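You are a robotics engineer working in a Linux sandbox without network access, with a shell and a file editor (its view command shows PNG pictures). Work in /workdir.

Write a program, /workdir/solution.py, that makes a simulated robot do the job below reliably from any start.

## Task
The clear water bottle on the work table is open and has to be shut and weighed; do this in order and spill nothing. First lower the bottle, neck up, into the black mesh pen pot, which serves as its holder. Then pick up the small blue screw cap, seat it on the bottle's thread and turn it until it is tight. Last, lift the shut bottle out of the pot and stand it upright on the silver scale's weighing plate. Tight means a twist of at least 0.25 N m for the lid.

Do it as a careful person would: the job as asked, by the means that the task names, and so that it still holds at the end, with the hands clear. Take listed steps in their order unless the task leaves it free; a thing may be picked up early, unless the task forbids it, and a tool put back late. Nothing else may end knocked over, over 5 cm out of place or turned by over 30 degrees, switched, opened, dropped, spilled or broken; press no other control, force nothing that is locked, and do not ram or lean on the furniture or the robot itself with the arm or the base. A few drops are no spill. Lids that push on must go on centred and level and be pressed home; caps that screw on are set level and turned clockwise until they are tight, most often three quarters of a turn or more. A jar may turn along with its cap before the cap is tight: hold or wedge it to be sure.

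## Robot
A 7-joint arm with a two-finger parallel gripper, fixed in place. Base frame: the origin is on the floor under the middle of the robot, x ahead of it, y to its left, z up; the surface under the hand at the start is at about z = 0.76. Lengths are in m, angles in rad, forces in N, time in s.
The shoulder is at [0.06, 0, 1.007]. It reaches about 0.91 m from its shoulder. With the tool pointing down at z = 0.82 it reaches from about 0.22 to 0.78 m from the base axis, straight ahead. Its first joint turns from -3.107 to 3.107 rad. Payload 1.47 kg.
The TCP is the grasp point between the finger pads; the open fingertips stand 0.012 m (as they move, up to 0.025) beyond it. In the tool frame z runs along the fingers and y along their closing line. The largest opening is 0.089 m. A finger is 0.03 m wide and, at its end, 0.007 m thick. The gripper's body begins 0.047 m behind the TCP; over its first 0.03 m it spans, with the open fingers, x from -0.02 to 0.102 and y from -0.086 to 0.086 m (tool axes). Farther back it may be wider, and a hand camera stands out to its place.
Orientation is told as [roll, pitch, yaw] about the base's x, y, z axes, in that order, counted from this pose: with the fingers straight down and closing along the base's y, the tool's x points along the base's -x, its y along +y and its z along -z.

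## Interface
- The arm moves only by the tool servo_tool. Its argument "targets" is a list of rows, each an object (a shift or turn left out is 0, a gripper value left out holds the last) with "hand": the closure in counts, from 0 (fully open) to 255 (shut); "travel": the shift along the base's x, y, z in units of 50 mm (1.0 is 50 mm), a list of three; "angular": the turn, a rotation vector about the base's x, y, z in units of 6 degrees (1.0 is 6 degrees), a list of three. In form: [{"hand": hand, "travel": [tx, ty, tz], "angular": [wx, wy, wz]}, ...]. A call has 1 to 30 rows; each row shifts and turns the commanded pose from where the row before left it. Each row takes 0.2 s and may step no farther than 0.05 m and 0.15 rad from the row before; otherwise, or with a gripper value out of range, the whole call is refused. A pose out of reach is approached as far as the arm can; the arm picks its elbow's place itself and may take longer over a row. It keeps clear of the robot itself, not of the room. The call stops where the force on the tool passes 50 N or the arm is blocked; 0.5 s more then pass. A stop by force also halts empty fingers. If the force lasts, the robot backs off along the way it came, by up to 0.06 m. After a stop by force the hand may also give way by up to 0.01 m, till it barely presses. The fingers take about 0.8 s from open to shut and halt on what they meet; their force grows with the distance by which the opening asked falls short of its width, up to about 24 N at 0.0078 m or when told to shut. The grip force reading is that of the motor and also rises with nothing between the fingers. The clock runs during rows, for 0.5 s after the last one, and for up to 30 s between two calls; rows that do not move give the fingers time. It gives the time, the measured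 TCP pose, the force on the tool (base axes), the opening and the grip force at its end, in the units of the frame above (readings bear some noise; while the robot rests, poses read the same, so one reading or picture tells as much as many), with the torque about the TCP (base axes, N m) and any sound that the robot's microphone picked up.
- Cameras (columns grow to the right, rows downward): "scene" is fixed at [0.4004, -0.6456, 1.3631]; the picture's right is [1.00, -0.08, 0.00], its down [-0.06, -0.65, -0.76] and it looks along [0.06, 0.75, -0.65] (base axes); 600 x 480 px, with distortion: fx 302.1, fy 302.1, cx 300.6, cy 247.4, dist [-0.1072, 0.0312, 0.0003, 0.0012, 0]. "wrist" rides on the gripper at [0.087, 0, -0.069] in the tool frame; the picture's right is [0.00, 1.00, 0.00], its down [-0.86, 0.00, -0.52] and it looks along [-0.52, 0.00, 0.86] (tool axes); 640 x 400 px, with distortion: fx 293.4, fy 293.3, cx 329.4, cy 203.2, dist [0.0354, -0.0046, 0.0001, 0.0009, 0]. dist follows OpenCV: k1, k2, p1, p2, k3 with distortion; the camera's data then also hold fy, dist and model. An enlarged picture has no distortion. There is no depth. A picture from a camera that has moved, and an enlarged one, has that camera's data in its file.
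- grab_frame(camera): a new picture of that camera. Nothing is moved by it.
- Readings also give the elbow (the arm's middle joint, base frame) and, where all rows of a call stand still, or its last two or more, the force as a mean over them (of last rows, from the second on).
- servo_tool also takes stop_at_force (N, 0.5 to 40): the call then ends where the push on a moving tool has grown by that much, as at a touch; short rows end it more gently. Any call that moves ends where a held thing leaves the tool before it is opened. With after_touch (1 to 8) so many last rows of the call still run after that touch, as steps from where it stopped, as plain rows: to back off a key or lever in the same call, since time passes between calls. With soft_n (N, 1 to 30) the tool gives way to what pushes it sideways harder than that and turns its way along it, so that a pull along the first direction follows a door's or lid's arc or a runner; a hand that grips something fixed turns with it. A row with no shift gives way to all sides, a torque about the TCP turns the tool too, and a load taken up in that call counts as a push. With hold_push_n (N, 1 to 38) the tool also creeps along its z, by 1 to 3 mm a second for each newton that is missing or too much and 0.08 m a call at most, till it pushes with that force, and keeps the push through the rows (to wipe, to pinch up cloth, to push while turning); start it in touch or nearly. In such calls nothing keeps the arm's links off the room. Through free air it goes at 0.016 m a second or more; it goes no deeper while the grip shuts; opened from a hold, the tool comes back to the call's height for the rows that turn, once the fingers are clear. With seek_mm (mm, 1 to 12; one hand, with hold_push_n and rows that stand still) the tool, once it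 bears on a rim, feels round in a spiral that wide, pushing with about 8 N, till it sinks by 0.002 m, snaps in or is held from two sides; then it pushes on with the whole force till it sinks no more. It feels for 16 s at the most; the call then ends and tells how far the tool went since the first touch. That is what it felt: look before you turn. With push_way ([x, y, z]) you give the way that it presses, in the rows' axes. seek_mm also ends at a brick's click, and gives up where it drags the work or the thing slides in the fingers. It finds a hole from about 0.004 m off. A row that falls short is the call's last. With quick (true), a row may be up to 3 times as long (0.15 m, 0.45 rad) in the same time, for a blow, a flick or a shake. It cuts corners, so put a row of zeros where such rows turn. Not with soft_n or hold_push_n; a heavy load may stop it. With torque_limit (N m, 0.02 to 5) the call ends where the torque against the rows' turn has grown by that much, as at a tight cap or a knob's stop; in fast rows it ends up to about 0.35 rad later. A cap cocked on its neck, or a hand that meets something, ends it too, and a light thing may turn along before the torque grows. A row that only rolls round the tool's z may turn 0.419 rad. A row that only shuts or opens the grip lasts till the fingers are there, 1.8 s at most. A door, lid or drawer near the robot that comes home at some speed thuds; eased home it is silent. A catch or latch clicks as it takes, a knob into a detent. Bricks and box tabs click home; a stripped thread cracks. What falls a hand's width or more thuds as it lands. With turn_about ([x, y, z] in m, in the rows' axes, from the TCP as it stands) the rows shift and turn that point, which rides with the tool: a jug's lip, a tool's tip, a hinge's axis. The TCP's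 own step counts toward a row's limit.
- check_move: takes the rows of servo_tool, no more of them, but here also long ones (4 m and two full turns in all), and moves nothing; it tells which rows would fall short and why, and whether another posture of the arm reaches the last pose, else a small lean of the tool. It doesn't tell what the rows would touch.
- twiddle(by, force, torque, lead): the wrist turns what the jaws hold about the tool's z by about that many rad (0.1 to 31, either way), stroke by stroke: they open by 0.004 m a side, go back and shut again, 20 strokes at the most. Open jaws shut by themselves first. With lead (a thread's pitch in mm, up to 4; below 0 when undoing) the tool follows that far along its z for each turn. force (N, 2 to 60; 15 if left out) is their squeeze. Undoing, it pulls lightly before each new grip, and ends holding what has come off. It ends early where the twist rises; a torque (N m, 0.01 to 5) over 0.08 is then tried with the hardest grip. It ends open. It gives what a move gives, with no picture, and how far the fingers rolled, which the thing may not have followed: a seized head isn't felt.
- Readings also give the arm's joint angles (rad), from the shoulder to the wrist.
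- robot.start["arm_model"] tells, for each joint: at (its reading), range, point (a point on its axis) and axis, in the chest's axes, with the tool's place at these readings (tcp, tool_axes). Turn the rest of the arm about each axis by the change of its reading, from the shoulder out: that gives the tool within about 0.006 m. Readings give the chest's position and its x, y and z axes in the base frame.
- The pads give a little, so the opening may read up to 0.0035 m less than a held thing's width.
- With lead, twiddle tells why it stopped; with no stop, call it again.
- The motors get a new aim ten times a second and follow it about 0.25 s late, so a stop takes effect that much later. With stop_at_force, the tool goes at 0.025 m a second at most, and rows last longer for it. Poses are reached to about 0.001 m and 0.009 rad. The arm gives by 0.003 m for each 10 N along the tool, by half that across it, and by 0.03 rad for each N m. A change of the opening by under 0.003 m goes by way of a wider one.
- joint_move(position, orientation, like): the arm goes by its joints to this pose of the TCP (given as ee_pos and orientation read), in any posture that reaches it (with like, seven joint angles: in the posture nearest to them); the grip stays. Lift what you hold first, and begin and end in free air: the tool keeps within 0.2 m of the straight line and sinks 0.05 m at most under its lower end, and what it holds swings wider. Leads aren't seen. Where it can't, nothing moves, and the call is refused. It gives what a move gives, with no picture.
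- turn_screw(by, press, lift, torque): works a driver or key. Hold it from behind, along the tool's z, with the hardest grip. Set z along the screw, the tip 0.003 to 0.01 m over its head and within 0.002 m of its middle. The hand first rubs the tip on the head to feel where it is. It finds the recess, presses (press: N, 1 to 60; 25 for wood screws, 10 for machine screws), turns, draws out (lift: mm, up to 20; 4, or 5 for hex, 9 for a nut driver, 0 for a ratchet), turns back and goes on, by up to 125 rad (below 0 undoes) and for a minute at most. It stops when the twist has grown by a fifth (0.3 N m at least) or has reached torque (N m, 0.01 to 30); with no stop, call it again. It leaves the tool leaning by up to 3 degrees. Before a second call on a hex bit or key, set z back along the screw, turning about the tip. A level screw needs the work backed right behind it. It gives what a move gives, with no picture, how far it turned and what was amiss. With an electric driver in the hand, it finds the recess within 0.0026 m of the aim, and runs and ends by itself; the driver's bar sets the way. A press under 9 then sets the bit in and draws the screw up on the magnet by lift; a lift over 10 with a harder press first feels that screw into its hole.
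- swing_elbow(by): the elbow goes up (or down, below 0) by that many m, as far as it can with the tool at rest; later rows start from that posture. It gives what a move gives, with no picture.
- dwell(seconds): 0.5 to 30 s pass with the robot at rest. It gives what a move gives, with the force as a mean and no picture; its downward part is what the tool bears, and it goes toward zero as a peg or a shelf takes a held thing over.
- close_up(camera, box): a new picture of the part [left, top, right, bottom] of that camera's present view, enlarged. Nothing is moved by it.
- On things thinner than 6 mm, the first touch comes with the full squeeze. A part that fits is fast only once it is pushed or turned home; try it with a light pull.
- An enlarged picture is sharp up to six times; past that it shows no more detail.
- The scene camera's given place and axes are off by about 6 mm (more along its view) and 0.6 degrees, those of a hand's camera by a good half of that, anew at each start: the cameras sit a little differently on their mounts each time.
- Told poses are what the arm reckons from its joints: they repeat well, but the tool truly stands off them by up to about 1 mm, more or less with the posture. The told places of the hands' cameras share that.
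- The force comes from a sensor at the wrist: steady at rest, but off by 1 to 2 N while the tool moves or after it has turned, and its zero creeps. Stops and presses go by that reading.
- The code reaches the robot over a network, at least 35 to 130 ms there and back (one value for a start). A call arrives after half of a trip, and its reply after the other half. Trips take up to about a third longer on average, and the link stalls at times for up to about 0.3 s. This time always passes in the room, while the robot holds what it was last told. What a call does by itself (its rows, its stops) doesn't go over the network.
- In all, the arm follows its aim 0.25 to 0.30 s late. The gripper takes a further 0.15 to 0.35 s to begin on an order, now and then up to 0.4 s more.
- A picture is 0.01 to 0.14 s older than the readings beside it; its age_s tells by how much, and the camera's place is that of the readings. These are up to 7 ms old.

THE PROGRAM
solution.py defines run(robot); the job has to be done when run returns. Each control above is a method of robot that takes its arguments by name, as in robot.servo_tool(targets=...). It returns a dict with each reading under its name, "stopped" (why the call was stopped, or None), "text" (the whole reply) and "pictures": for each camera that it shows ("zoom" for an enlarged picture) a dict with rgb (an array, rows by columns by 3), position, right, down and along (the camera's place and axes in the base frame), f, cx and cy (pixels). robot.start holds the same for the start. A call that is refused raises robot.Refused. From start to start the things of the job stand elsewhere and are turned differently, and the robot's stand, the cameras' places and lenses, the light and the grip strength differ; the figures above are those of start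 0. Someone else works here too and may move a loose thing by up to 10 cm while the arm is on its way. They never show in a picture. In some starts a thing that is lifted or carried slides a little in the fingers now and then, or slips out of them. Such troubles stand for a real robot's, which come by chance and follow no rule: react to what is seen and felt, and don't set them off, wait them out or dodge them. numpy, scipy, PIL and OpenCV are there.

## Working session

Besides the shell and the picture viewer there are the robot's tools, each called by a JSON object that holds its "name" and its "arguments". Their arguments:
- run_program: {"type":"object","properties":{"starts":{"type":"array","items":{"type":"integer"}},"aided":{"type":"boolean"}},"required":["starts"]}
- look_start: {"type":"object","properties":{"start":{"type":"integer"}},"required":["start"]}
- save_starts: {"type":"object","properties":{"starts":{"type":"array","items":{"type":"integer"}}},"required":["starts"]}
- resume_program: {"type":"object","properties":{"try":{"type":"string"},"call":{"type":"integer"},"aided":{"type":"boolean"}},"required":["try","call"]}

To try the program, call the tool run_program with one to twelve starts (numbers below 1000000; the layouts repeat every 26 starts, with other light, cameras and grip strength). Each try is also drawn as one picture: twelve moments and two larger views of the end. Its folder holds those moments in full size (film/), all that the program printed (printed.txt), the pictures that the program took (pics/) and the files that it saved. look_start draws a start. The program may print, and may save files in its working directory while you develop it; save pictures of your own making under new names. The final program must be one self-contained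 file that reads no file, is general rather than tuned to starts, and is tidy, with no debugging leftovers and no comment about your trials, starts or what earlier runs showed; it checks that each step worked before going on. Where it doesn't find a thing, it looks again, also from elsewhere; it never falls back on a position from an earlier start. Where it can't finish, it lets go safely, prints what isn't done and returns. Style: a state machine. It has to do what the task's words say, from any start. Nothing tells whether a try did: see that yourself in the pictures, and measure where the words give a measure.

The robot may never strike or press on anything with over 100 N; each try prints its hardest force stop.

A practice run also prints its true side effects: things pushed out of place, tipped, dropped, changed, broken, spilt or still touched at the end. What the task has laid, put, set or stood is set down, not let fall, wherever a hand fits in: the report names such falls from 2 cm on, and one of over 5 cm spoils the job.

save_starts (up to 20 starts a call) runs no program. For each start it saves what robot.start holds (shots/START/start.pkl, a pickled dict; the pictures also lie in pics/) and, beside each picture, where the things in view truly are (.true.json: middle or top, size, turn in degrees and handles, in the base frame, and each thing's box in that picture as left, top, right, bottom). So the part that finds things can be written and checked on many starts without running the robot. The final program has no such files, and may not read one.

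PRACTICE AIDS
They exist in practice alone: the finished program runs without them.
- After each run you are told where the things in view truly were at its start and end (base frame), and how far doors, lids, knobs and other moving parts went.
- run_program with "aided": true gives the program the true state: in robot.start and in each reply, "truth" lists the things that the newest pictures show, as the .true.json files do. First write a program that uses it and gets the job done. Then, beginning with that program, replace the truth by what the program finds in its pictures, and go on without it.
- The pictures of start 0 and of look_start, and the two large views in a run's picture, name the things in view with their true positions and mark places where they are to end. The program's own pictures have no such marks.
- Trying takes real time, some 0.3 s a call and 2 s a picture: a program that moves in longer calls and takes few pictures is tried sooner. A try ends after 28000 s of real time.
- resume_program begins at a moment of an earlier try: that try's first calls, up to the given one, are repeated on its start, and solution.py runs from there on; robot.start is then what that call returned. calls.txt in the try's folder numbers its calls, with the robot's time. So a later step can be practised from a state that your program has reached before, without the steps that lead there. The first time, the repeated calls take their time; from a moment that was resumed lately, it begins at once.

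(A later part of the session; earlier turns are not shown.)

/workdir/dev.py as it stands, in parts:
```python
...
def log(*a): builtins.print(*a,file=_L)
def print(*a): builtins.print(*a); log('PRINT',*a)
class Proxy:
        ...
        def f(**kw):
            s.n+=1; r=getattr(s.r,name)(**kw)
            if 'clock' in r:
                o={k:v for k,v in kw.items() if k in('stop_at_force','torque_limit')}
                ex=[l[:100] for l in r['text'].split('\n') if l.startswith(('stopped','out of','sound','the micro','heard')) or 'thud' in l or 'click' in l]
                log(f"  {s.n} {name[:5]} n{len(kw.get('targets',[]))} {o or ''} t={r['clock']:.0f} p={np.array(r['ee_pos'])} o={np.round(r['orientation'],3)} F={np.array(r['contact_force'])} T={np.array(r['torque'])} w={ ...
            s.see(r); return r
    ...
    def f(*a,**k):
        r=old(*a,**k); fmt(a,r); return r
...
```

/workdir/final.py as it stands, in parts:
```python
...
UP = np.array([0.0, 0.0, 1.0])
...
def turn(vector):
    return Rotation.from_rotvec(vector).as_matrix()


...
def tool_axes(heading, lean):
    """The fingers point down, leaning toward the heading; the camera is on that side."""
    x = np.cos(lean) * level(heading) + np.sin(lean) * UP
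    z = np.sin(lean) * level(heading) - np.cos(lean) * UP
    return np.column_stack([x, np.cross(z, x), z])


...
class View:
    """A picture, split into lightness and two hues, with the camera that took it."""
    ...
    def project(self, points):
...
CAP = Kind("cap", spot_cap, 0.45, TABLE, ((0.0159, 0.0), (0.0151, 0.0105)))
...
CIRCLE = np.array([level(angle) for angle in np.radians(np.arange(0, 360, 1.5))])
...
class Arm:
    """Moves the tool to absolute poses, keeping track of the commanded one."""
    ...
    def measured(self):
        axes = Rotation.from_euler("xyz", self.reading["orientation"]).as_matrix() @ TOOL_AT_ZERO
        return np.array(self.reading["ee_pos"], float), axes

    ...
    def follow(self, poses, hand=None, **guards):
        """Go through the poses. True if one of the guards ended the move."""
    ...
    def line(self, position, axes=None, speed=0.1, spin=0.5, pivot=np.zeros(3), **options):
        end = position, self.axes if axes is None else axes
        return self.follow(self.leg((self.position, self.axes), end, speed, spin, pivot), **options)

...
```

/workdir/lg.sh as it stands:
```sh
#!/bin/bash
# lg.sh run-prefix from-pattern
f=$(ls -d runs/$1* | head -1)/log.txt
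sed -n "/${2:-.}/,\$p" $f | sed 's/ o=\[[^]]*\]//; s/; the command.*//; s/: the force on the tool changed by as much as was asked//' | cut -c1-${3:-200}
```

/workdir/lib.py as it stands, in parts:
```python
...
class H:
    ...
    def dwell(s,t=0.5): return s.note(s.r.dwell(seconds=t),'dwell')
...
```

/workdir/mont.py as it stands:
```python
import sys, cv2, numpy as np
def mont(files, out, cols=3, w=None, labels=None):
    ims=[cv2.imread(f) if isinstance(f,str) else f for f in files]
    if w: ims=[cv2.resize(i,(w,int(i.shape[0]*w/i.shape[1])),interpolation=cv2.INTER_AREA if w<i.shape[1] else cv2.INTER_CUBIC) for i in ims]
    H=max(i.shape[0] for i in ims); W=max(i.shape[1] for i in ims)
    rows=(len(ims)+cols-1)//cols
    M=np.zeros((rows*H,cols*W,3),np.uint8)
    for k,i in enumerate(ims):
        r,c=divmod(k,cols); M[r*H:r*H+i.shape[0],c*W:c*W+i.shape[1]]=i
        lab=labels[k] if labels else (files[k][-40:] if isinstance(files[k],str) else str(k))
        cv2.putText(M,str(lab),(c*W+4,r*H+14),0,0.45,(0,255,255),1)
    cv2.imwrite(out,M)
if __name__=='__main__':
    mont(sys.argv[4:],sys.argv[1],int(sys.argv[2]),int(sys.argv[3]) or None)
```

```bash
cd /workdir && ./lg.sh 023 'STATE seat_cap' 190 | head -190
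```

```text
STATE seat_cap
  61 servo n16  t=91 p=[ 0.6084 -0.1467  1.0247] F=[ 0.  -0.2  0.1] T=[0.03 0.   0.  ] w=0.0315 g=27.8
      TRUE lid [0.608, -0.148, 1.004] y-5.0 t0
    spot bottle 0.069@[ 0.634 -0.107] 0.027@[ 0.614 -0.113]
      TRUE lid [0.607, -0.148, 1.004] y-5.0 t0
    trace bottle guess [ 0.6341 -0.1065  0.7641] -> [ 0.6325 -0.108   0.7639] share 1.00
      TRUE lid [0.607, -0.147, 1.004] y-5.0 t0
    trace cap guess [ 0.6081 -0.147   0.9971] -> [ 0.6089 -0.1452  0.9983] share 0.92
  66 servo n26  t=98 p=[ 0.632  -0.1092  1.0002] F=[ 0.2 -0.1 -0.4] T=[0.01 0.03 0.  ] w=0.0315 g=28.6
      TRUE bottle [0.632, -0.11, 0.87] y-135.0 t0 ; lid [0.632, -0.11, 0.98] y-5.0 t0
  67 servo n2 {'stop_at_force': 3.0} t=99 p=[ 0.6319 -0.1091  0.9969] F=[-0.2 -0.1  0.3] T=[0.06 0.06 0.  ] w=0.0315 g=28.3 stopped in row 2
      TRUE bottle [0.632, -0.11, 0.87] y-136.0 t0 ; lid [0.632, -0.11, 0.977] y-5.0 t0
  68 servo n3  t=100 p=[ 0.6326 -0.1093  0.997 ] F=[-1.8  0.5 10.7] T=[0.07 0.31 0.01] w=0.0315 g=27.8
  69 servo n30  t=107 p=[ 0.6325 -0.1085  0.9956] F=[-1.1 -1.5  8.3] T=[-0.24  0.24  0.03] w=0.0315 g=27.2
      TRUE bottle [0.632, -0.109, 0.87] y-137.0 t0 ; lid [0.632, -0.108, 0.975] y-143.0 t0
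  70 servo n4  t=108 p=[ 0.6325 -0.1063  1.0021] F=[-0.3  0.4 -4.3] T=[-0.06 -0.05  0.  ] w=0.0315 g=28.0
      TRUE bottle [0.633, -0.106, 0.877] y-137.0 t0 ; en pot [0.63, -0.109, 0.809] y-55.0 t0 ; lid [0.632, -0.106, 0.982] y-143.0 t0
  71 dwell n0  t=109 p=[ 0.6326 -0.1064  1.0023] F=[-0.3  0.  -4. ] T=[ 0.01 -0.04  0.  ] w=0.0315 g=27.9
  72 servo n2  t=110 p=[ 0.6324 -0.1056  0.9979] F=[ 0.3  0.  -4.1] T=[0.   0.05 0.  ] w=0.0315 g=27.7
      TRUE bottle [0.633, -0.105, 0.873] y-137.0 t0 ; lid [0.632, -0.105, 0.978] y-143.0 t0
  73 servo n1  t=112 p=[ 0.6321 -0.1061  0.9982] F=[-0.1  0.3  0. ] T=[-0.04 -0.02 -0.01] w=0.0435 g=0.1
      TRUE bottle [0.633, -0.106, 0.87] y-137.0 t0 ; lid [0.633, -0.106, 0.975] y-143.0 t0
STATE run_down
  74 servo n24  t=117 p=[ 0.6326 -0.1093  0.9966] F=[ 0.   0.1 -0.1] T=[-0.01 -0.01  0.01] w=0.0435 g=0.1
  75 servo n1  t=119 p=[ 0.6325 -0.1093  0.9967] F=[-0.7  0.3  0. ] T=[-0.02  0.    0.02] w=0.0312 g=28.3
      TRUE bottle [0.634, -0.106, 0.871] y-137.0 t0 ; lid [0.634, -0.107, 0.976] y-143.0 t0
  76 servo n3  t=120 p=[ 0.6328 -0.1093  0.9966] F=[-2.6  0.5 10.6] T=[0.12 0.33 0.04] w=0.0312 g=27.7
      TRUE bottle [0.634, -0.106, 0.87] y-137.0 t0 ; lid [0.634, -0.107, 0.975] y-143.0 t0
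  77 servo n30 {'torque_limit': 0.1} t=128 p=[ 0.6334 -0.1072  0.9952] F=[-0.4 -1.   7.9] T=[-0.15  0.24  0.06] w=0.0312 g=28.0
      TRUE bottle [0.635, -0.111, 0.87] y-165.0 t0 ; en pot [0.632, -0.109, 0.809] y-58.0 t0 ; lid [0.634, -0.111, 0.974] y79.0 t0
  78 servo n3  t=129 p=[ 0.632  -0.1053  0.9953] F=[-0.2 -0.3 -3.5] T=[-0.02  0.    0.  ] w=0.0312 g=27.9
      TRUE bottle [0.633, -0.109, 0.871] y-165.0 t1 ; lid [0.632, -0.109, 0.974] y79.0 t1
  79 servo n1  t=131 p=[ 0.6324 -0.1064  0.9976] F=[-0.3  0.2  0.1] T=[-0.03 -0.04  0.01] w=0.0432 g=0.0
      TRUE bottle [0.634, -0.109, 0.87] y-165.0 t0 ; lid [0.634, -0.109, 0.974] y79.0 t0
  80 servo n24  t=136 p=[ 0.632  -0.1093  0.9974] F=[-0.2  0.3  0.1] T=[-0.04 -0.03  0.  ] w=0.0435 g=0.1
  81 servo n1  t=138 p=[ 0.6321 -0.1095  0.9975] F=[0.2 0.1 0.4] T=[-0.04 -0.03  0.  ] w=0.0312 g=27.3
      TRUE bottle [0.634, -0.109, 0.871] y-165.0 t0 ; lid [0.633, -0.109, 0.974] y79.0 t1
  82 servo n3  t=139 p=[ 0.6329 -0.1096  0.9971] F=[-0.7 -0.5 10.6] T=[0.06 0.29 0.  ] w=0.0312 g=27.3
      TRUE bottle [0.634, -0.109, 0.87] y-165.0 t0 ; lid [0.634, -0.109, 0.974] y79.0 t0
  83 servo n30 {'torque_limit': 0.1} t=141 p=[ 0.6325 -0.1098  0.9974] F=[ 0.  -0.1  0.7] T=[ 0.03  0.06 -0.02] w=0.0312 g=28.7 stopped in row 4: the torque grew by the amount asked
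      TRUE bottle [0.633, -0.109, 0.87] y-171.0 t0 ; en pot [0.632, -0.109, 0.809] y-59.0 t0 ; lid [0.633, -0.109, 0.974] y73.0 t0
  84 servo n2  t=142 p=[ 0.6324 -0.1094  0.9974] F=[-0.3 -0.6  4.7] T=[0.03 0.13 0.  ] w=0.0312 g=27.6
      TRUE en pot [0.632, -0.109, 0.809] y-58.0 t0 ; lid [0.633, -0.108, 0.974] y73.0 t0
  85 servo n1  t=144 p=[ 0.6324 -0.1095  0.9973] F=[ 0.3 -0.3  0.3] T=[0.03 0.04 0.  ] w=0.0435 g=0.0
      TRUE bottle [0.634, -0.109, 0.87] y-171.0 t0 ; lid [0.634, -0.109, 0.974] y73.0 t0
  86 servo n1  t=145 p=[ 0.6323 -0.1095  0.9974] F=[ 0.5 -0.1  0.5] T=[0.01 0.08 0.  ] w=0.0543 g=0.1
  87 servo n5  t=146 p=[ 0.6323 -0.1096  1.0449] F=[-0.1  0.5  0.4] T=[-0.07 -0.01  0.01] w=0.0543 g=0.0
  88 servo n2  t=148 p=[ 0.6321 -0.1094  1.0446] F=[ 0.2 -0.1  0.3] T=[ 0.01  0.03 -0.01] w=0.0885 g=0.1
STATE tighten
  89 servo n11  t=151 p=[ 0.633  -0.1083  1.0991] F=[0.  0.1 0.4] T=[-0.01  0.01 -0.01] w=0.0885 g=0.1
    spot shut bottle 0.777@[ 0.633 -0.108] 0.113@[0.545 0.09 ]
    trace shut bottle guess [ 0.6325 -0.108   0.7639] -> [ 0.6341 -0.108   0.7628] share 0.98
  92 servo n3  t=153 p=[ 0.6342 -0.1077  1.0183] F=[-0.2 -0.4  0.4] T=[ 0.05 -0.03 -0.01] w=0.0237 g=0.0
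  93 servo n1  t=154 p=[ 0.6343 -0.1078  1.0184] F=[-0.1 -0.1  0.3] T=[ 0.   -0.01 -0.01] w=0.0237 g=0.1
  94 dwell n0  t=155 p=[ 0.6343 -0.1078  1.0184] F=[-0.4  0.1  0.2] T=[-0.02 -0.06 -0.01] w=0.0237 g=0.0
  95 servo n3 {'stop_at_force': 3.0} t=157 p=[ 0.6348 -0.1083  1.0057] F=[-0.1  0.   0.8] T=[-0.01  0.03  0.  ] w=0.0237 g=0.0 stopped in row 3
  96 servo n3  t=158 p=[ 0.635  -0.1084  1.0054] F=[-0.3 -0.1 10.9] T=[ 0.01  0.05 -0.02] w=0.0237 g=0.9
      TRUE bottle [0.634, -0.109, 0.87] y-170.0 t0 ; lid [0.634, -0.109, 0.974] y74.0 t0
  97 servo n3  t=159 p=[ 0.6354 -0.1082  1.0052] F=[-0.7 -0.1 20.2] T=[-0.04  0.11  0.06] w=0.0243 g=1.6
      TRUE lid [0.635, -0.11, 0.974] y73.0 t0
  98 servo n2  t=160 p=[ 0.6355 -0.1085  1.0049] F=[-0.7 -0.1 26.4] T=[-0.03  0.08  0.  ] w=0.0249 g=3.0
      TRUE lid [0.634, -0.11, 0.974] y73.0 t0
  99 servo n2  t=161 p=[ 0.6345 -0.1084  1.0051] F=[ 0.3 -0.3 26. ] T=[-0.01  0.07  0.02] w=0.0249 g=3.2
      TRUE bottle [0.634, -0.109, 0.87] y-171.0 t0 ; en pot [0.632, -0.109, 0.809] y-59.0 t0 ; lid [0.634, -0.109, 0.974] y73.0 t0
  100 servo n2  t=162 p=[ 0.6343 -0.1079  1.0051] F=[ 1.4 -0.4 26.3] T=[-0.1   0.07 -0.04] w=0.0249 g=3.1
      TRUE bottle [0.634, -0.109, 0.87] y-170.0 t0 ; en pot [0.632, -0.109, 0.809] y-58.0 t0 ; lid [0.633, -0.109, 0.974] y74.0 t0
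  101 servo n2  t=163 p=[ 0.6338 -0.1081  1.0048] F=[ 1.6 -0.9 26.5] T=[0.02 0.03 0.04] w=0.0249 g=3.0
      TRUE bottle [0.633, -0.109, 0.87] y-170.0 t0 ; lid [0.633, -0.109, 0.974] y73.0 t0
  102 dwell n0  t=164 p=[ 0.6339 -0.1076  1.0048] F=[ 1.4 -0.8 26.4] T=[-0.07  0.05  0.01] w=0.0249 g=2.7
  103 servo n28 {'torque_limit': 0.32} t=171 p=[ 0.6346 -0.108   1.0058] F=[-0.4 -0.3  0.3] T=[ 0.05 -0.05  0.  ] w=0.0228 g=0.2 stopped in row 28: the held thing left the tool
      TRUE bottle [0.632, -0.109, 0.87] y177.0 t0 ; en pot [0.632, -0.109, 0.809] y-60.0 t0 ; lid [0.632, -0.109, 0.974] y48.0 t0
PRINT tighten: stopped in row 28: the held thing left the tool
STATE recover
  104 servo n1  t=173 p=[ 0.6347 -0.1081  1.0058] F=[-0.1 -0.3  0.2] T=[ 0.04 -0.03  0.  ] w=0.054 g=0.1
  105 servo n5  t=174 p=[ 0.6349 -0.1084  1.0549] F=[0.1 0.1 0.2] T=[0.   0.01 0.  ] w=0.054 g=0.1
  106 servo n2  t=176 p=[ 0.6349 -0.1084  1.0554] F=[ 0.3 -0.2  0.2] T=[0.04 0.04 0.  ] w=0.0888 g=0.1
  107 servo n2  t=177 p=[ 0.6345 -0.1084  1.0799] F=[-0.2 -0.3  0. ] T=[ 0.04 -0.03  0.  ] w=0.0888 g=0.1
STATE tighten
  108 servo n3  t=178 p=[ 0.6342 -0.1078  1.0985] F=[ 0.4 -0.2 -0.2] T=[0.04 0.05 0.  ] w=0.0888 g=0.1
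    spot shut bottle 0.781@[ 0.63  -0.106] 0.099@[0.546 0.09 ]
    trace shut bottle guess [ 0.6301 -0.106   0.7628] -> [ 0.6322 -0.1074  0.7626] share 1.00
  111 servo n3  t=180 p=[ 0.632  -0.1078  1.0187] F=[ 0.  -0.2  0.4] T=[0.03 0.   0.  ] w=0.0237 g=0.1
  112 servo n1  t=181 p=[ 0.632  -0.1078  1.0188] F=[ 0.1 -0.1  0.1] T=[0.02 0.01 0.  ] w=0.0237 g=0.0
  113 dwell n0  t=182 p=[ 0.632  -0.1078  1.0188] F=[-0.2 -0.2  0.2] T=[ 0.04 -0.03  0.  ] w=0.0237 g=0.0
  114 servo n3 {'stop_at_force': 3.0} t=184 p=[ 0.6326 -0.1081  1.0056] F=[-0.3  0.1  1. ] T=[-0.03 -0.01  0.  ] w=0.0237 g=0.1 stopped in row 3
  115 servo n3  t=185 p=[ 0.6329 -0.1076  1.0051] F=[-1.   0.  11.2] T=[-0.03  0.03 -0.01] w=0.0237 g=0.7
  116 servo n3  t=186 p=[ 0.6333 -0.1077  1.0049] F=[-1.8 -0.4 20.7] T=[-0.05  0.08  0.01] w=0.0243 g=2.1
      TRUE lid [0.633, -0.109, 0.974] y49.0 t0
  117 servo n2  t=188 p=[ 0.6333 -0.1078  1.0046] F=[-1.2 -0.1 26.4] T=[-0.07  0.05  0.  ] w=0.0249 g=3.6
  118 servo n2  t=188 p=[ 0.6328 -0.1074  1.0047] F=[-0.5 -0.8 25.5] T=[-0.04  0.02  0.  ] w=0.0249 g=3.2
      TRUE bottle [0.632, -0.108, 0.87] y177.0 t0 ; lid [0.632, -0.108, 0.974] y49.0 t0
  119 dwell n0  t=190 p=[ 0.6328 -0.1074  1.0047] F=[-0.5 -0.9 25.5] T=[-0.02  0.02 -0.01] w=0.0249 g=3.4
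  120 servo n28 {'torque_limit': 0.32} t=196 p=[ 0.6322 -0.1071  1.0059] F=[0.4 0.7 0.2] T=[-0.01  0.02  0.  ] w=0.0228 g=0.2 stopped in row 28: the held thing left the tool
      TRUE bottle [0.632, -0.107, 0.871] y153.0 t1 ; en pot [0.632, -0.109, 0.809] y-61.0 t0 ; lid [0.631, -0.108, 0.974] y23.0 t1
PRINT tighten: stopped in row 28: the held thing left the tool
STATE recover
  121 servo n1  t=198 p=[ 0.6322 -0.1073  1.0059] F=[ 0.1  0.1 -0.3] T=[-0.02  0.01  0.  ] w=0.0537 g=0.0
      TRUE bottle [0.632, -0.106, 0.87] y153.0 t0 ; lid [0.632, -0.106, 0.974] y23.0 t0
  122 servo n5  t=200 p=[ 0.6321 -0.1069  1.0557] F=[ 0.3  0.2 -0.4] T=[-0.02  0.05  0.  ] w=0.0537 g=0.1
  123 servo n2  t=201 p=[ 0.6321 -0.1069  1.0558] F=[ 0.  -0.1 -0.4] T=[0.01 0.01 0.  ] w=0.0888 g=0.1
  124 servo n2  t=202 p=[ 0.6319 -0.1071  1.0789] F=[-0.1  0.4 -0.5] T=[-0.07 -0.02  0.  ] w=0.0888 g=0.1
STATE tighten
  125 servo n3  t=203 p=[ 0.6326 -0.1077  1.0991] F=[-0.2  0.2 -0.7] T=[-0.04 -0.04  0.  ] w=0.0888 g=0.1
    spot shut bottle 0.785@[ 0.63  -0.103] 0.103@[0.544 0.091]
    trace shut bottle guess [ 0.6302 -0.1034  0.7626] -> [ 0.6322 -0.1042  0.7624] share 1.00
  128 servo n3  t=206 p=[ 0.6319 -0.1039  1.0189] F=[-0.3  0.1 -0.2] T=[-0.02 -0.06  0.  ] w=0.0228 g=0.1
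  129 servo n1  t=206 p=[ 0.6319 -0.104   1.0191] F=[-0.4  0.2 -0.2] T=[-0.03 -0.06  0.  ] w=0.0228 g=0.0
  130 dwell n0  t=208 p=[ 0.6319 -0.104   1.019 ] F=[-0.2  0.3 -0.4] T=[-0.05 -0.04  0.  ] w=0.0228 g=0.0
  131 servo n3 {'stop_at_force': 3.0} t=209 p=[ 0.6326 -0.1046  1.0056] F=[-0.3 -0.2  0.5] T=[0.03 0.03 0.  ] w=0.0228 g=0.0 stopped in row 3
  132 servo n3  t=210 p=[ 0.6329 -0.1042  1.0051] F=[-0.9  0.  11.2] T=[-0.01  0.06  0.01] w=0.0231 g=0.5
      TRUE lid [0.633, -0.106, 0.974] y23.0 t0
  133 servo n3  t=212 p=[ 0.6332 -0.1047  1.0049] F=[-1.3  0.2 21. ] T=[0.01 0.09 0.  ] w=0.0237 g=2.4
      TRUE bottle [0.633, -0.106, 0.87] y153.0 t0
  134 servo n2  t=213 p=[ 0.634  -0.105   1.0046] F=[-1.   0.2 26.1] T=[-0.01  0.15  0.  ] w=0.024 g=2.9
  135 servo n2  t=214 p=[ 0.6327 -0.1044  1.0048] F=[-0.1 -0.7 24.2] T=[0.   0.02 0.01] w=0.024 g=2.7
      TRUE bottle [0.632, -0.106, 0.87] y153.0 t0 ; lid [0.632, -0.105, 0.974] y23.0 t0
  136 dwell n0  t=215 p=[ 0.6327 -0.1044  1.0048] F=[-0.1 -0.5 24.1] T=[-0.02  0.01  0.  ] w=0.024 g=3.0
      TRUE bottle [0.632, -0.105, 0.87] y153.0 t0
  137 servo n28 {'torque_limit': 0.32} t=221 p=[ 0.6324 -0.1042  1.0057] F=[0.3 0.3 1. ] T=[0.03 0.03 0.  ] w=0.0228 g=0.0
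      TRUE bottle [0.632, -0.105, 0.871] y129.0 t0 ; en pot [0.632, -0.109, 0.809] y-62.0 t0 ; lid [0.632, -0.105, 0.974] y-2.0 t0
  138 servo n3  t=222 p=[ 0.632  -0.1046  1.0174] F=[-0.1 -0.1  0. ] T=[ 0.01 -0.01  0.01] w=0.0228 g=0.1
      TRUE bottle [0.632, -0.105, 0.87] y129.0 t0
  139 servo n2  t=224 p=[ 0.6322 -0.1045  1.0503] F=[0.4 0.1 0.1] T=[-0.02  0.06  0.  ] w=0.0888 g=0.0
STATE tighten
  140 servo n3  t=225 p=[ 0.6319 -0.1046  1.0981] F=[ 0.4  0.1 -0.2] T=[-0.02  0.06  0.  ] w=0.0888 g=0.0
    spot shut bottle 0.784@[ 0.63  -0.102] 0.102@[0.544 0.094]
    trace shut bottle guess [ 0.6302 -0.1022  0.7624] -> [ 0.6321 -0.1033  0.7625] share 1.00
  143 servo n3  t=227 p=[ 0.6321 -0.1028  1.0198] F=[0.1 0.  0.6] T=[0.   0.03 0.01] w=0.0237 g=0.1
  144 servo n1  t=228 p=[ 0.6321 -0.1029  1.0191] F=[0.3 0.1 0.5] T=[-0.01  0.05  0.  ] w=0.0237 g=0.1
  145 dwell n0  t=229 p=[ 0.6321 -0.1029  1.0191] F=[ 0.2 -0.2  0.5] T=[0.03 0.03 0.  ] w=0.0237 g=0.0
  146 servo n3 {'stop_at_force': 3.0} t=230 p=[ 0.6327 -0.1034  1.0054] F=[-0.3  0.2  0.8] T=[-0.02  0.02 -0.01] w=0.0237 g=0.0 stopped in row 3
  147 servo n3  t=231 p=[ 0.6329 -0.1037  1.0049] F=[-0.8  0.7 11.3] T=[-0.03  0.04  0.  ] w=0.0237 g=0.0
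  148 servo n3  t=233 p=[ 0.6329 -0.1034  1.0049] F=[-1.1  0.1 20.5] T=[0.04 0.13 0.03] w=0.0243 g=2.2
      TRUE lid [0.633, -0.105, 0.974] y-2.0 t0
  149 servo n2  t=234 p=[ 0.6336 -0.1037  1.0047] F=[-1.9  0.6 26.6] T=[0.03 0.01 0.  ] w=0.0249 g=3.6
      TRUE bottle [0.633, -0.105, 0.87] y129.0 t0
  150 servo n2  t=235 p=[ 0.633  -0.1038  1.0046] F=[-0.6  0.7 26.4] T=[0.   0.06 0.  ] w=0.0249 g=2.7
      TRUE bottle [0.632, -0.105, 0.87] y129.0 t0 ; lid [0.632, -0.105, 0.974] y-2.0 t0
  151 servo n2  t=236 p=[ 0.6322 -0.1032  1.0049] F=[ 0.7  0.5 26.2] T=[-0.1  -0.05 -0.07] w=0.0249 g=3.0
      TRUE lid [0.631, -0.105, 0.974] y-2.0 t0
  152 servo n2  t=237 p=[ 0.6323 -0.1032  1.0048] F=[ 0.5  0.3 26.4] T=[-0.03  0.04 -0.01] w=0.0249 g=2.8
      TRUE lid [0.632, -0.105, 0.974] y-2.0 t0
  153 dwell n0  t=238 p=[ 0.6322 -0.1033  1.0048] F=[ 0.4  0.5 26.4] T=[-0.07  0.02  0.  ] w=0.0249 g=2.8
  154 servo n28 {'torque_limit': 0.32} t=244 p=[ 0.632  -0.1033  1.0055] F=[ 0.5 -0.2  0.7] T=[-0.02  0.05  0.  ] w=0.0228 g=0.0
      TRUE bottle [0.631, -0.105, 0.87] y104.0 t0 ; en pot [0.632, -0.109, 0.809] y-64.0 t0 ; lid [0.631, -0.105, 0.974] y-27.0 t0
  155 servo n3  t=245 p=[ 0.6321 -0.1032  1.0055] F=[ 0.  -0.1  0. ] T=[ 0.02  0.   -0.01] w=0.0228 g=0.0 stopped in row 1: the held thing left the tool
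  156 servo n3  t=246 p=[ 0.6317 -0.1033  1.0178] F=[-0.1 -0.2 -0.2] T=[ 0.03 -0.02 -0.01] w=0.0228 g=0.0
  157 servo n2  t=248 p=[ 0.6317 -0.1032  1.0504] F=[-0.2 -0.2 -0.2] T=[ 0.03 -0.03  0.  ] w=0.0888 g=0.0
STATE tighten
  158 servo n3  t=249 p=[ 0.6318 -0.1038  1.0981] F=[-0.4  0.1 -0.3] T=[ 0.   -0.06  0.  ] w=0.0888 g=0.0
    spot shut bottle 0.779@[ 0.63  -0.103] 0.114@[0.542 0.095]
    trace shut bottle guess [ 0.6301 -0.1033  0.7625] -> [ 0.6316 -0.1035  0.7624] share 0.98
  161 servo n3  t=251 p=[ 0.631  -0.1037  1.0192] F=[0.1 0.  0. ] T=[ 0.    0.02 -0.01] w=0.0237 g=0.1
  162 servo n1  t=252 p=[ 0.6311 -0.1037  1.0193] F=[-0.1 -0.2  0. ] T=[ 0.04 -0.01 -0.01] w=0.0237 g=0.2
  163 dwell n0  t=253 p=[ 0.6311 -0.1037  1.0193] F=[-0.1  0.   0.2] T=[ 0.   -0.01  0.  ] w=0.0237 g=0.0
  164 servo n3 {'stop_at_force': 3.0} t=255 p=[ 0.6322 -0.1039  1.0057] F=[-0.5 -0.2  0.4] T=[0.04 0.   0.  ] w=0.0237 g=0.0 stopped in row 3
      TRUE bottle [0.631, -0.105, 0.871] y104.0 t0 ; lid [0.632, -0.105, 0.974] y-27.0 t0
  165 servo n3  t=256 p=[ 0.632  -0.1038  1.0052] F=[-0.9 -0.3 10.7] T=[ 0.04  0.04 -0.01] w=0.0237 g=0.4
      TRUE bottle [0.632, -0.105, 0.87] y105.0 t0 ; lid [0.632, -0.105, 0.974] y-26.0 t0
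  166 servo n3  t=257 p=[ 0.6325 -0.1038  1.0049] F=[-1.9 -0.1 20.4] T=[0.01 0.07 0.  ] w=0.0243 g=1.9
      TRUE lid [0.633, -0.105, 0.974] y-26.0 t0
  167 servo n2  t=258 p=[ 0.6327 -0.1038  1.0047] F=[-1.7  0.1 26.7] T=[0.01 0.07 0.  ] w=0.0249 g=3.9
      TRUE bottle [0.632, -0.105, 0.87] y104.0 t0
  168 servo n2  t=260 p=[ 0.6323 -0.1037  1.0048] F=[-1.1 -0.1 25.4] T=[0.01 0.04 0.01] w=0.0249 g=3.2
      TRUE lid [0.632, -0.105, 0.974] y-27.0 t0
  169 servo n2  t=260 p=[ 0.6316 -0.1037  1.0045] F=[-0.1 -0.6 26.3] T=[ 0.   -0.05  0.  ] w=0.0249 g=3.3
      TRUE lid [0.631, -0.105, 0.974] y-27.0 t0
  170 dwell n0  t=262 p=[ 0.6315 -0.1037  1.0045] F=[-0.2 -0.5 25.9] T=[-0.01 -0.07  0.  ] w=0.0249 g=3.4
  171 servo n28 {'torque_limit': 0.32} t=268 p=[ 0.6315 -0.104   1.0057] F=[ 0.3 -0.1  0.8] T=[-0.02  0.03  0.  ] w=0.0228 g=0.0 stopped in row 28: the held thing left the tool
      TRUE bottle [0.631, -0.105, 0.87] y81.0 t0 ; en pot [0.632, -0.109, 0.809] y-65.0 t0 ; lid [0.631, -0.105, 0.974] y-52.0 t0
PRINT tighten: stopped in row 28: the held thing left the tool
STATE recover
  172 servo n1  t=270 p=[ 0.6315 -0.104   1.0057] F=[0.2 0.1 0.2] T=[-0.01  0.04  0.  ] w=0.0537 g=0.1
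  173 servo n5  t=271 p=[ 0.6312 -0.1038  1.0556] F=[ 0.3 -0.2  0.3] T=[ 0.03  0.04 -0.01] w=0.0537 g=0.0
  174 servo n2  t=273 p=[ 0.6312 -0.1038  1.0557] F=[0.3 0.  0.3] T=[0.01 0.04 0.  ] w=0.0888 g=0.1
  175 servo n2  t=274 p=[ 0.6314 -0.1037  1.0796] F=[0.3 0.2 0.2] T=[-0.02  0.04 -0.01] w=0.0888 g=0.0
STATE tighten
  176 servo n3  t=276 p=[ 0.6313 -0.1035  1.0983] F=[0.1 0.2 0.2] T=[-0.02  0.02 -0.01] w=0.0888 g=0.1
    spot shut bottle 0.779@[ 0.63  -0.102] 0.108@[0.544 0.094]
    trace shut bottle guess [ 0.6296 -0.1015  0.7624] -> [ 0.631  -0.1035  0.7622] share 0.98
  179 servo n3  t=278 p=[ 0.6305 -0.1033  1.0187] F=[ 0.2 -0.2  0. ] T=[0.04 0.02 0.  ] w=0.0231 g=0.1
  180 servo n1  t=278 p=[ 0.6305 -0.1034  1.0187] F=[ 0.2 -0.3  0. ] T=[ 0.04  0.03 -0.01] w=0.0231 g=0.1
  181 dwell n0  t=280 p=[ 0.6305 -0.1034  1.0187] F=[0.1 0.  0.2] T=[ 0.    0.02 -0.01] w=0.0231 g=0.0
  182 servo n3 {'stop_at_force': 3.0} t=281 p=[ 0.6311 -0.1036  1.0055] F=[-0.4  0.3  0.8] T=[-0.04  0.01 -0.01] w=0.0231 g=0.1 stopped in row 3
  183 servo n3  t=283 p=[ 0.6316 -0.1037  1.0052] F=[-1.1  0.3 11.3] T=[-0.01  0.06  0.01] w=0.0231 g=0.2
      TRUE bottle [0.632, -0.105, 0.87] y81.0 t0 ; lid [0.632, -0.105, 0.974] y-52.0 t0
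  184 servo n3  t=284 p=[ 0.6324 -0.1038  1.0049] F=[-2.2  0.4 21.8] T=[0.   0.08 0.  ] w=0.024 g=2.4
      TRUE en pot [0.633, -0.109, 0.809] y-65.0 t0 ; lid [0.633, -0.105, 0.974] y-52.0 t0
  185 servo n2  t=285 p=[ 0.6317 -0.1038  1.0048] F=[-0.8  0.  25.8] T=[ 0.01  0.13 -0.04] w=0.0243 g=2.9
      TRUE lid [0.632, -0.105, 0.974] y-52.0 t0
```

```bash
cd /workdir && head -5 runs/023_start78/calls.txt; sed -n '88,106p' runs/023_start78/calls.txt | cut -c1-200; ls e*.py; grep -n "torque_limit" e*.py lib.py | cut -c1-220 | head -20
```

```text
1 5.9 s joint_move
2 6.0 s grab_frame
3 9.5 s servo_tool
4 9.6 s grab_frame
5 13.9 s servo_tool
88 148.1 s servo_tool
89 151.0 s servo_tool
90 151.1 s grab_frame
91 151.2 s close_up
92 153.0 s servo_tool
93 153.9 s servo_tool
94 155.0 s dwell
95 156.6 s servo_tool
96 157.8 s servo_tool
97 159.1 s servo_tool
98 160.1 s servo_tool
99 161.2 s servo_tool
100 162.2 s servo_tool
101 163.3 s servo_tool
102 164.4 s dwell
103 171.1 s servo_tool
104 172.6 s servo_tool
105 174.2 s servo_tool
106 175.9 s servo_tool
e1.py
e10.py
e11.py
e2.py
e3.py
e4.py
e5.py
e6.py
e7.py
e8.py
e9.py
e3.py:30:        h.note(robot.servo_tool(targets=[{'angular':[0,0,-1.9]}]*2,hold_push_n=10,torque_limit=0.35),'turn'); h.peek()
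e5.py:13:        h.note(robot.servo_tool(targets=[{'angular':[0,0,-0.35]}]*8,hold_push_n=f,torque_limit=lim),f'turn{lim}'); h.peek(); h.dwell(1)
e6.py:5:        h.note(robot.servo_tool(targets=[{'angular':[0,0,-0.3]}]*12,torque_limit=lim),f'turn{lim}'); h.peek()
e9.py:34:        h.mv(*at(N+Z*(zc-0.0076),az(N)-phi,t,cap),om=0.35,pivot=cap,torque_limit=0.085,tag='turn'); h.peek()
e9.py:45:    h.path([(c+turn(-Z*k)@(h.p-c),turn(-Z*k)@h.R) for k in np.arange(1,14)*0.03],torque_limit=0.45,tag='tighten'); h.peek(); h.zoom('scene',N+Z*.98,25)
```

```bash
cd /workdir && cat > solution.py <<'E'
import numpy as np
def show(t,r):
    tr={x['name']:x for x in r.get('truth',[])}
    print(t,np.round(r['ee_pos'],4),np.round(r['orientation'],3),r['contact_force'],r['torque'],r['opening'],(r['stopped'] or '')[:60],*[tr[k]['yaw'] for k in('lid','water bottle','pen pot') if k in tr])
def run(robot):
    show('start',robot.start)
    show('press',robot.servo_tool(targets=[{'travel':[0,0,-0.0145/4/0.05]}]*4))
    show('dwell',robot.dwell(seconds=1))
    for k in range(12):
        r=robot.servo_tool(targets=[{'angular':[0,0,-0.27]}]*2); show('turn',r)
        if r['stopped']: break
    show('dwell',robot.dwell(seconds=1))
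    for lim in (0.3,0.28,0.26,0.24):
        show('back',robot.servo_tool(targets=[{'travel':[0,0,0.03/4/0.05]}]*4))
        show('dwell',robot.dwell(seconds=1))
        show('press',robot.servo_tool(targets=[{'travel':[0,0,-0.03/4/0.05]}]*4))
        r=robot.servo_tool(targets=[{'angular':[0,0,-0.27]}]*10,torque_limit=lim); show(f'turn {lim}',r)
        if r['stopped']: break
E
```

```text
(no output)
```

{"name": "resume_program", "arguments": {"try": "023_start78", "call": 102, "aided": true}}

```text
start 78: the program ran to its end; ended at 188 s after 19 calls; force stops 0; side effects: water/cap is still touched; picture: runs/024_start78/film.png
truly, at the start (base frame, m): water bottle middle [0.528, 0.033, 0.866], turned -120.0 degrees; pen pot middle [0.628, -0.111, 0.809], turned -57.0 degrees; kitchen scale pan top [0.343, -0.38, 0.778], turned -90.0 degrees
truly, at the end (base frame, m): water bottle middle [0.636, -0.107, 0.871], turned 163.0 degrees; pen pot middle [0.632, -0.109, 0.809], turned -62.0 degrees; kitchen scale pan top [0.343, -0.38, 0.778], turned -90.0 degrees; lid middle [0.636, -0.107, 0.974], turned 34.0 degrees; kraft box right lid flap middle [0.634, 0.087, 0.827], turned to 77.0 degrees (shut 90.0, open 0.0); kraft box right lip tab middle [0.588, 0.092, 0.821], turned to 90.0 degrees (shut 90.0, open 0.0); kraft box right side wall middle [0.635, 0.094, 0.801], turned to 90.0 degrees (shut 90.0, open 0.0); kraft box right back flap middle [0.675, 0.096, 0.802], turned to 94.0 degrees (shut 90.0, open 0.0); kraft box lid middle [0.634, 0.18, 0.843], turned to 90.6 degrees (shut 90.0, open 0.0); kraft box lid lip middle [0.572, 0.18, 0.824], turned to 79.0 degrees (shut 90.0, open 0.0); kraft box back wall middle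 [0.692, 0.18, 0.802], turned to 90.1 degrees (shut 90.0, open 0.0); kraft box front wall middle [0.578, 0.18, 0.801], turned to 90.5 degrees (shut 90.0, open 0.0); kraft box left lid flap middle [0.634, 0.272, 0.827], turned to 77.0 degrees (shut 90.0, open 0.0); kraft box left back flap middle [0.675, 0.263, 0.802], turned to 94.0 degrees (shut 90.0, open 0.0)
truly, parts that move: kraft box right lid flap turns from 90 (shut) to 0 (open) degrees: 77 at the start, 77 to 77 on the way, 77 at the end; kraft box lid turns from 90 (shut) to 0 (open) degrees: 90.6 at the start, 90.6 to 90.6 on the way, 90.6 at the end; kraft box lid lip turns from 90 (shut) to 0 (open) degrees: 79 at the start, 79 to 79 on the way, 79 at the end; kraft box right side wall turns from 90 (shut) to 0 (open) degrees: 90 at the start, 90 to 90 on the way, 90 at the end; kraft box front wall turns from 90 (shut) to 0 (open) degrees: 90.5 at the start, 90.5 to 90.5 on the way, 90.5 at the end; kraft box left lid flap turns from 90 (shut) to 0 (open) degrees: 77 at the start, 77 to 77 on the way, 77 at the end; kitchen scale tare button slides from 0 (shut) to 2 (open) mm: -0 at the start, -0 to -0 on the way, -0 at the end; kraft box right lip tab turns from 90 (shut) to 0 (open) degrees: 90 at the start, 90 to 90 on the way, 90 at the end
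start [ 0.6339 -0.1075  1.0048] [ 2.000e-03  2.000e-03 -3.128e+00] [1.4, -0.8, 26.4] [-0.07, 0.05, 0.01] 0.0249  73.0 -170.0 -58.0
press [ 0.6356 -0.1085  1.0046] [ 0.004  0.012 -3.128] [-1.0, 0.5, 43.8] [-0.09, 0.23, 0.01] 0.0252  73.0 -170.0 -58.0
dwell [ 0.6356 -0.1085  1.0046] [ 0.004  0.012 -3.128] [-1.1, 0.3, 43.5] [-0.06, 0.2, 0.0] 0.0252  73.0 -170.0 -58.0
turn [ 0.6359 -0.1083  1.0046] [2.000e-03 1.000e-02 3.105e+00] [-0.9, -0.4, 43.2] [-0.04, 0.23, 0.17] 0.0252  70.0 -171.0 -59.0
turn [ 0.6356 -0.1088  1.0046] [-3.000e-03  1.700e-02  3.049e+00] [-0.6, -0.1, 43.3] [0.01, 0.3, 0.16] 0.0255  67.0 -172.0 -59.0
turn [ 0.6356 -0.109   1.0046] [-0.01   0.014  2.994] [-0.8, -0.5, 43.4] [0.05, 0.22, 0.22] 0.0252  64.0 -172.0 -59.0
turn [ 0.6358 -0.1088  1.0046] [-0.009  0.017  2.939] [-1.3, -0.6, 43.3] [0.04, 0.24, 0.19] 0.0255  61.0 -173.0 -59.0
turn [ 0.6355 -0.1089  1.0045] [-0.012  0.017  2.88 ] [-0.7, -0.6, 43.6] [0.07, 0.26, 0.22] 0.0255  58.0 -175.0 -59.0
turn [ 0.6355 -0.1087  1.0045] [-0.014  0.018  2.827] [-1.0, -0.8, 43.8] [0.09, 0.27, 0.27] 0.0255  55.0 -177.0 -60.0
turn [ 0.6354 -0.1088  1.0044] [-0.019  0.014  2.772] [-0.9, -0.5, 43.8] [0.07, 0.26, 0.23] 0.0261  52.0 -180.0 -60.0
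turn [ 0.6356 -0.1089  1.0044] [-0.023  0.013  2.712] [-1.3, 0.2, 43.7] [0.03, 0.23, 0.34] 0.0261  48.0 177.0 -60.0
turn [ 0.6359 -0.1088  1.0043] [-0.025  0.014  2.656] [-1.6, 0.0, 43.8] [0.1, 0.25, 0.22] 0.0264  45.0 174.0 -61.0
turn [ 0.636  -0.1082  1.0043] [-0.023  0.009  2.599] [-1.4, -0.1, 44.1] [0.02, 0.22, 0.27] 0.0264  42.0 171.0 -61.0
turn [ 0.6358 -0.108   1.0043] [-0.026  0.011  2.545] [-1.4, -0.1, 44.0] [0.08, 0.2, 0.25] 0.0264  39.0 168.0 -61.0
turn [ 0.6358 -0.108   1.0042] [-0.031  0.008  2.489] [-1.4, -0.2, 44.1] [0.1, 0.2, 0.26] 0.0267  36.0 165.0 -62.0
dwell [ 0.6358 -0.1081  1.0042] [-0.033  0.009  2.48 ] [-1.1, -0.2, 43.7] [0.13, 0.19, 0.04] 0.0267  36.0 165.0 -62.0
back [ 0.6316 -0.1068  1.0058] [-0.014 -0.017  2.48 ] [1.7, -0.1, 9.4] [-0.05, 0.0, 0.01] 0.0231  36.0 165.0 -62.0
dwell [ 0.6315 -0.1068  1.0058] [-0.014 -0.017  2.48 ] [1.6, -0.1, 9.5] [-0.06, -0.01, 0.0] 0.0231  36.0 165.0 -62.0
press [ 0.6354 -0.1085  1.0041] [-0.033  0.007  2.48 ] [-1.0, 0.5, 43.6] [0.09, 0.18, 0.01] 0.0267  36.0 165.0 -62.0
turn 0.3 [ 0.6368 -0.1077  1.0061] [-0.034  0.008  2.466] [-0.5, 0.2, 3.4] [0.03, 0.09, 0.0] 0.0228 stopped in row 3: the torque grew by the amount asked; the c 34.0 163.0 -62.0
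```

```bash
cd /workdir && cat final.py > solution.py && cat >> solution.py <<'E'
def show(t,r):
    tr={x['name']:x for x in r.get('truth',[])}
    y=[tr[k]['yaw'] for k in('lid','water bottle','pen pot') if k in tr]
    print(t,r['contact_force'],r['torque'][2],(r['stopped'] or '')[8:40],*y,(y[0]-y[1])%360 if len(y)>1 else '')
def run(robot):
    robot.servo_tool(targets=[{'travel':[0,0,0.03/4/0.05]}]*4)
    A=Arm(robot); A.reading=robot.dwell(seconds=0.5); A.position,A.axes=A.measured()
    R=tool_axes(0.0,0); p=np.array([0.634,-0.108,1.0057])
    for lim,rate in ((0.24,.028),(0.26,.028),(0.28,.028),(0.30,.028),(0.32,.028),(0.34,.028),(0.36,.028),(0.32,.014),(0.30,.014),(0.34,.056),(0.38,.056)):
        try: A.line(p+0.006*UP,A.axes)
        except Setback: A.line(p+0.006*UP,A.axes)
        A.line(p+0.006*UP,R)
        g=np.array([-0.004,0.001,-0.036])
        A.line(p+g,R,speed=0.04); f=A.reading['contact_force'][2]
        n=int(0.4/rate)
        A.follow([(p+g,turn(-k*rate*UP)@R) for k in range(1,n+1)],torque_limit=lim); show(f'{lim} {rate} f={f}',A.reading)
E
```

```text
(no output)
```

{"name": "resume_program", "arguments": {"try": "023_start78", "call": 102, "aided": true}}

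```text
start 78: the program crashed; ended at 258 s after 45 calls; force stops 0; side effects: water/cap is still touched; picture: runs/025_start78/film.png
truly, at the start (base frame, m): water bottle middle [0.528, 0.033, 0.866], turned -120.0 degrees; pen pot middle [0.628, -0.111, 0.809], turned -57.0 degrees; kitchen scale pan top [0.343, -0.38, 0.778], turned -90.0 degrees
truly, at the end (base frame, m): water bottle middle [0.652, -0.106, 0.871], turned 132.0 degrees; pen pot middle [0.649, -0.104, 0.809], turned -83.0 degrees; kitchen scale pan top [0.343, -0.38, 0.778], turned -90.0 degrees; lid middle [0.651, -0.108, 0.974], turned 5.0 degrees; kraft box right lid flap middle [0.634, 0.087, 0.827], turned to 77.0 degrees (shut 90.0, open 0.0); kraft box right lip tab middle [0.588, 0.092, 0.821], turned to 90.0 degrees (shut 90.0, open 0.0); kraft box right side wall middle [0.635, 0.094, 0.801], turned to 90.0 degrees (shut 90.0, open 0.0); kraft box right back flap middle [0.675, 0.096, 0.802], turned to 94.0 degrees (shut 90.0, open 0.0); kraft box lid middle [0.634, 0.18, 0.843], turned to 90.6 degrees (shut 90.0, open 0.0); kraft box lid lip middle [0.572, 0.18, 0.824], turned to 79.0 degrees (shut 90.0, open 0.0); kraft box front wall middle [0.578, 0.18, 0.801], turned to 90.5 degrees (shut 90.0, open 0.0); kraft box back wall middle [0.692, 0.18, 0.802], turned to 90.1 degrees (shut 90.0, open 0.0); kraft box left lid flap middle [0.634, 0.272, 0.827], turned to 77.0 degrees (shut 90.0, open 0.0)
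truly, parts that move: kraft box right lid flap turns from 90 (shut) to 0 (open) degrees: 77 at the start, 77 to 77 on the way, 77 at the end; kraft box right lip tab turns from 90 (shut) to 0 (open) degrees: 90 at the start, 90 to 90 on the way, 90 at the end; kraft box right side wall turns from 90 (shut) to 0 (open) degrees: 90 at the start, 90 to 90 on the way, 90 at the end; kraft box right back flap turns from 90 (shut) to 0 (open) degrees: 94 at the start, 94 to 94 on the way, 94 at the end; kraft box lid turns from 90 (shut) to 0 (open) degrees: 90.6 at the start, 90.6 to 90.6 on the way, 90.6 at the end; kraft box lid lip turns from 90 (shut) to 0 (open) degrees: 79 at the start, 79 to 79 on the way, 79 at the end; kraft box front wall turns from 90 (shut) to 0 (open) degrees: 90.5 at the start, 90.5 to 90.5 on the way, 90.5 at the end; kraft box back wall turns from 90 (shut) to 0 (open) degrees: 90.1 at the start, 90.1 to 90.1 on the way, 90.1 at the end
0.24 0.028 f=41.7 [-0.3, 0.2, 3.3] -0.01 in row 8: the torque grew by the 64.0 -173.0 -59.0 237.0
0.26 0.028 f=42.3 [-0.8, 0.6, 3.3] 0.0 in row 3: the torque grew by the 61.0 -175.0 -59.0 236.0
0.28 0.028 f=46.2 [-1.1, 0.8, 2.7] 0.0 in row 6: the torque grew by the 56.0 -178.0 -60.0 234.0
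0.3 0.028 f=44.7 [-1.0, 0.6, 3.3] 0.02 in row 4: the torque grew by the 53.0 179.0 -61.0 234.0
0.32 0.028 f=48.1 [-1.3, 0.3, 3.7] 0.02 in row 3: the torque grew by the 51.0 178.0 -61.0 233.0
0.34 0.028 f=46.0 [-2.4, 1.4, 44.3] 0.24  38.0 166.0 -66.0 232.0
0.36 0.028 f=42.3 [-2.3, 3.7, 39.7] 0.19  25.0 153.0 -74.0 232.0
0.32 0.014 f=39.7 [-1.2, 3.3, 36.6] 0.05  15.0 142.0 -78.0 233.0
0.3 0.014 f=41.4 [-1.0, 0.5, 3.3] 0.01 in row 20: the torque grew by th 4.0 131.0 -84.0 233.0
Traceback (most recent call last):
  File "solution.py", line 971, in run
    A.follow([(p+g,turn(-k*rate*UP)@R) for k in range(1,n+1)],torque_limit=lim); show(f'{lim} {rate} f={f}',A.reading)
    ~~~~~~~~^^^^^^^^^^^^^^^^^^^^^^^^^^^^^^^^^^^^^^^^^^^^^^^^^^^^^^^^^^^^^^^^^^^
  File "solution.py", line 434, in follow
    raise Setback(why)
<run_path>.Setback: stopped in row 7: the held thing left the tool; the commanded pose is now the measured one
```

```bash
cd /workdir && ls runs/023_start78/pics | grep png | tr '\n' ' ' | cut -c1-900; cat show.py
```

```text
000_scene.png 000_wrist.png 003_wrist.png 005_wrist.png 008_wrist.png 010_wrist.png 013_wrist.png 014_zoom.png 016_wrist.png 017_zoom.png 020_wrist.png 021_zoom.png 024_wrist.png 025_zoom.png 027_wrist.png 028_zoom.png 030_wrist.png 031_zoom.png 034_wrist.png 035_zoom.png 046_wrist.png 047_zoom.png 057_wrist.png 058_zoom.png 060_wrist.png 061_zoom.png 065_wrist.png 066_zoom.png 076_wrist.png 077_zoom.png 078_wrist.png 079_zoom.png 110_wrist.png 111_zoom.png 132_wrist.png 133_zoom.png 151_wrist.png 152_zoom.png 168_wrist.png 169_zoom.png 188_wrist.png 189_zoom.png 208_wrist.png 209_zoom.png 
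import sys,pickle,cv2
from mont import mont
ims=[];lab=[]
for f in sys.argv[3:]:
    for e in pickle.load(open(f'runs/{f}/data.pkl','rb')):
        if sys.argv[1]!='all' and e['tag'] not in sys.argv[1].split(','): continue
        if e['tag']=='scene': continue
        ims.append(cv2.cvtColor(e.get('zoom',e['pic'])['rgb'],cv2.COLOR_RGB2BGR)); lab.append(f[-3:]+e['tag'])
c=int(sys.argv[2]); mont(ims,'v/a.png',c,1600//c,lab)
```

```bash
cd /workdir && cat runs/023_start78/pics/079_zoom.json | head -c 600; echo; cat > pic.py <<'E'
import json,cv2,numpy as np,re,glob
from final import *
def load(f,mount=np.zeros(6)):
    j=json.load(open(f[:-4]+'.json')); j['rgb']=cv2.cvtColor(cv2.imread(f),cv2.COLOR_BGR2RGB); return View(j,mount)
def mount_of(run):
    l=[l for l in open(run+'/log.txt') if 'mount' in l][0]
    return np.array([float(x) for x in re.findall(r'-?\d+\.\d*(?:e-?\d+)?',l)])/1000
def draw(im,v,kind,foot,col):
    for r,h in kind.circles:
        for p in v.project(foot+CIRCLE[::3]*r+UP*h): cv2.circle(im,(int(round(p[0]*8)),int(round(p[1]*8))),6,col,-1,cv2.LINE_AA,3)
E
python - <<'E'
from pic import *
R='runs/023_start78'; m=mount_of(R); f=R+'/pics/079_zoom.png'; v=load(f,m); im=cv2.imread(f)
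a=im.copy(); draw(a,v,CAP,np.array([0.6081,-0.147,0.9971]),(0,255,0))
b=im.copy(); draw(b,v,CAP,np.array([0.6089,-0.1452,0.9983]),(0,0,255))
c=cv2.cvtColor(np.uint8(np.clip(v.blue,0,1.2)/1.2*255),cv2.COLOR_GRAY2BGR)
cv2.imwrite('v/a2.png',np.vstack([np.hstack([a,b]),np.hstack([im,c])]))
E
```

```text
{"position": [0.6546, -0.0718, 1.0925], "right": [0.8505, -0.526, 0.0002], "down": [-0.4498, -0.7272, 0.5184], "along": [-0.2726, -0.441, -0.8552], "f": 781.3, "cx": 330.5, "cy": 32.5, "age_s": 0.044}
```

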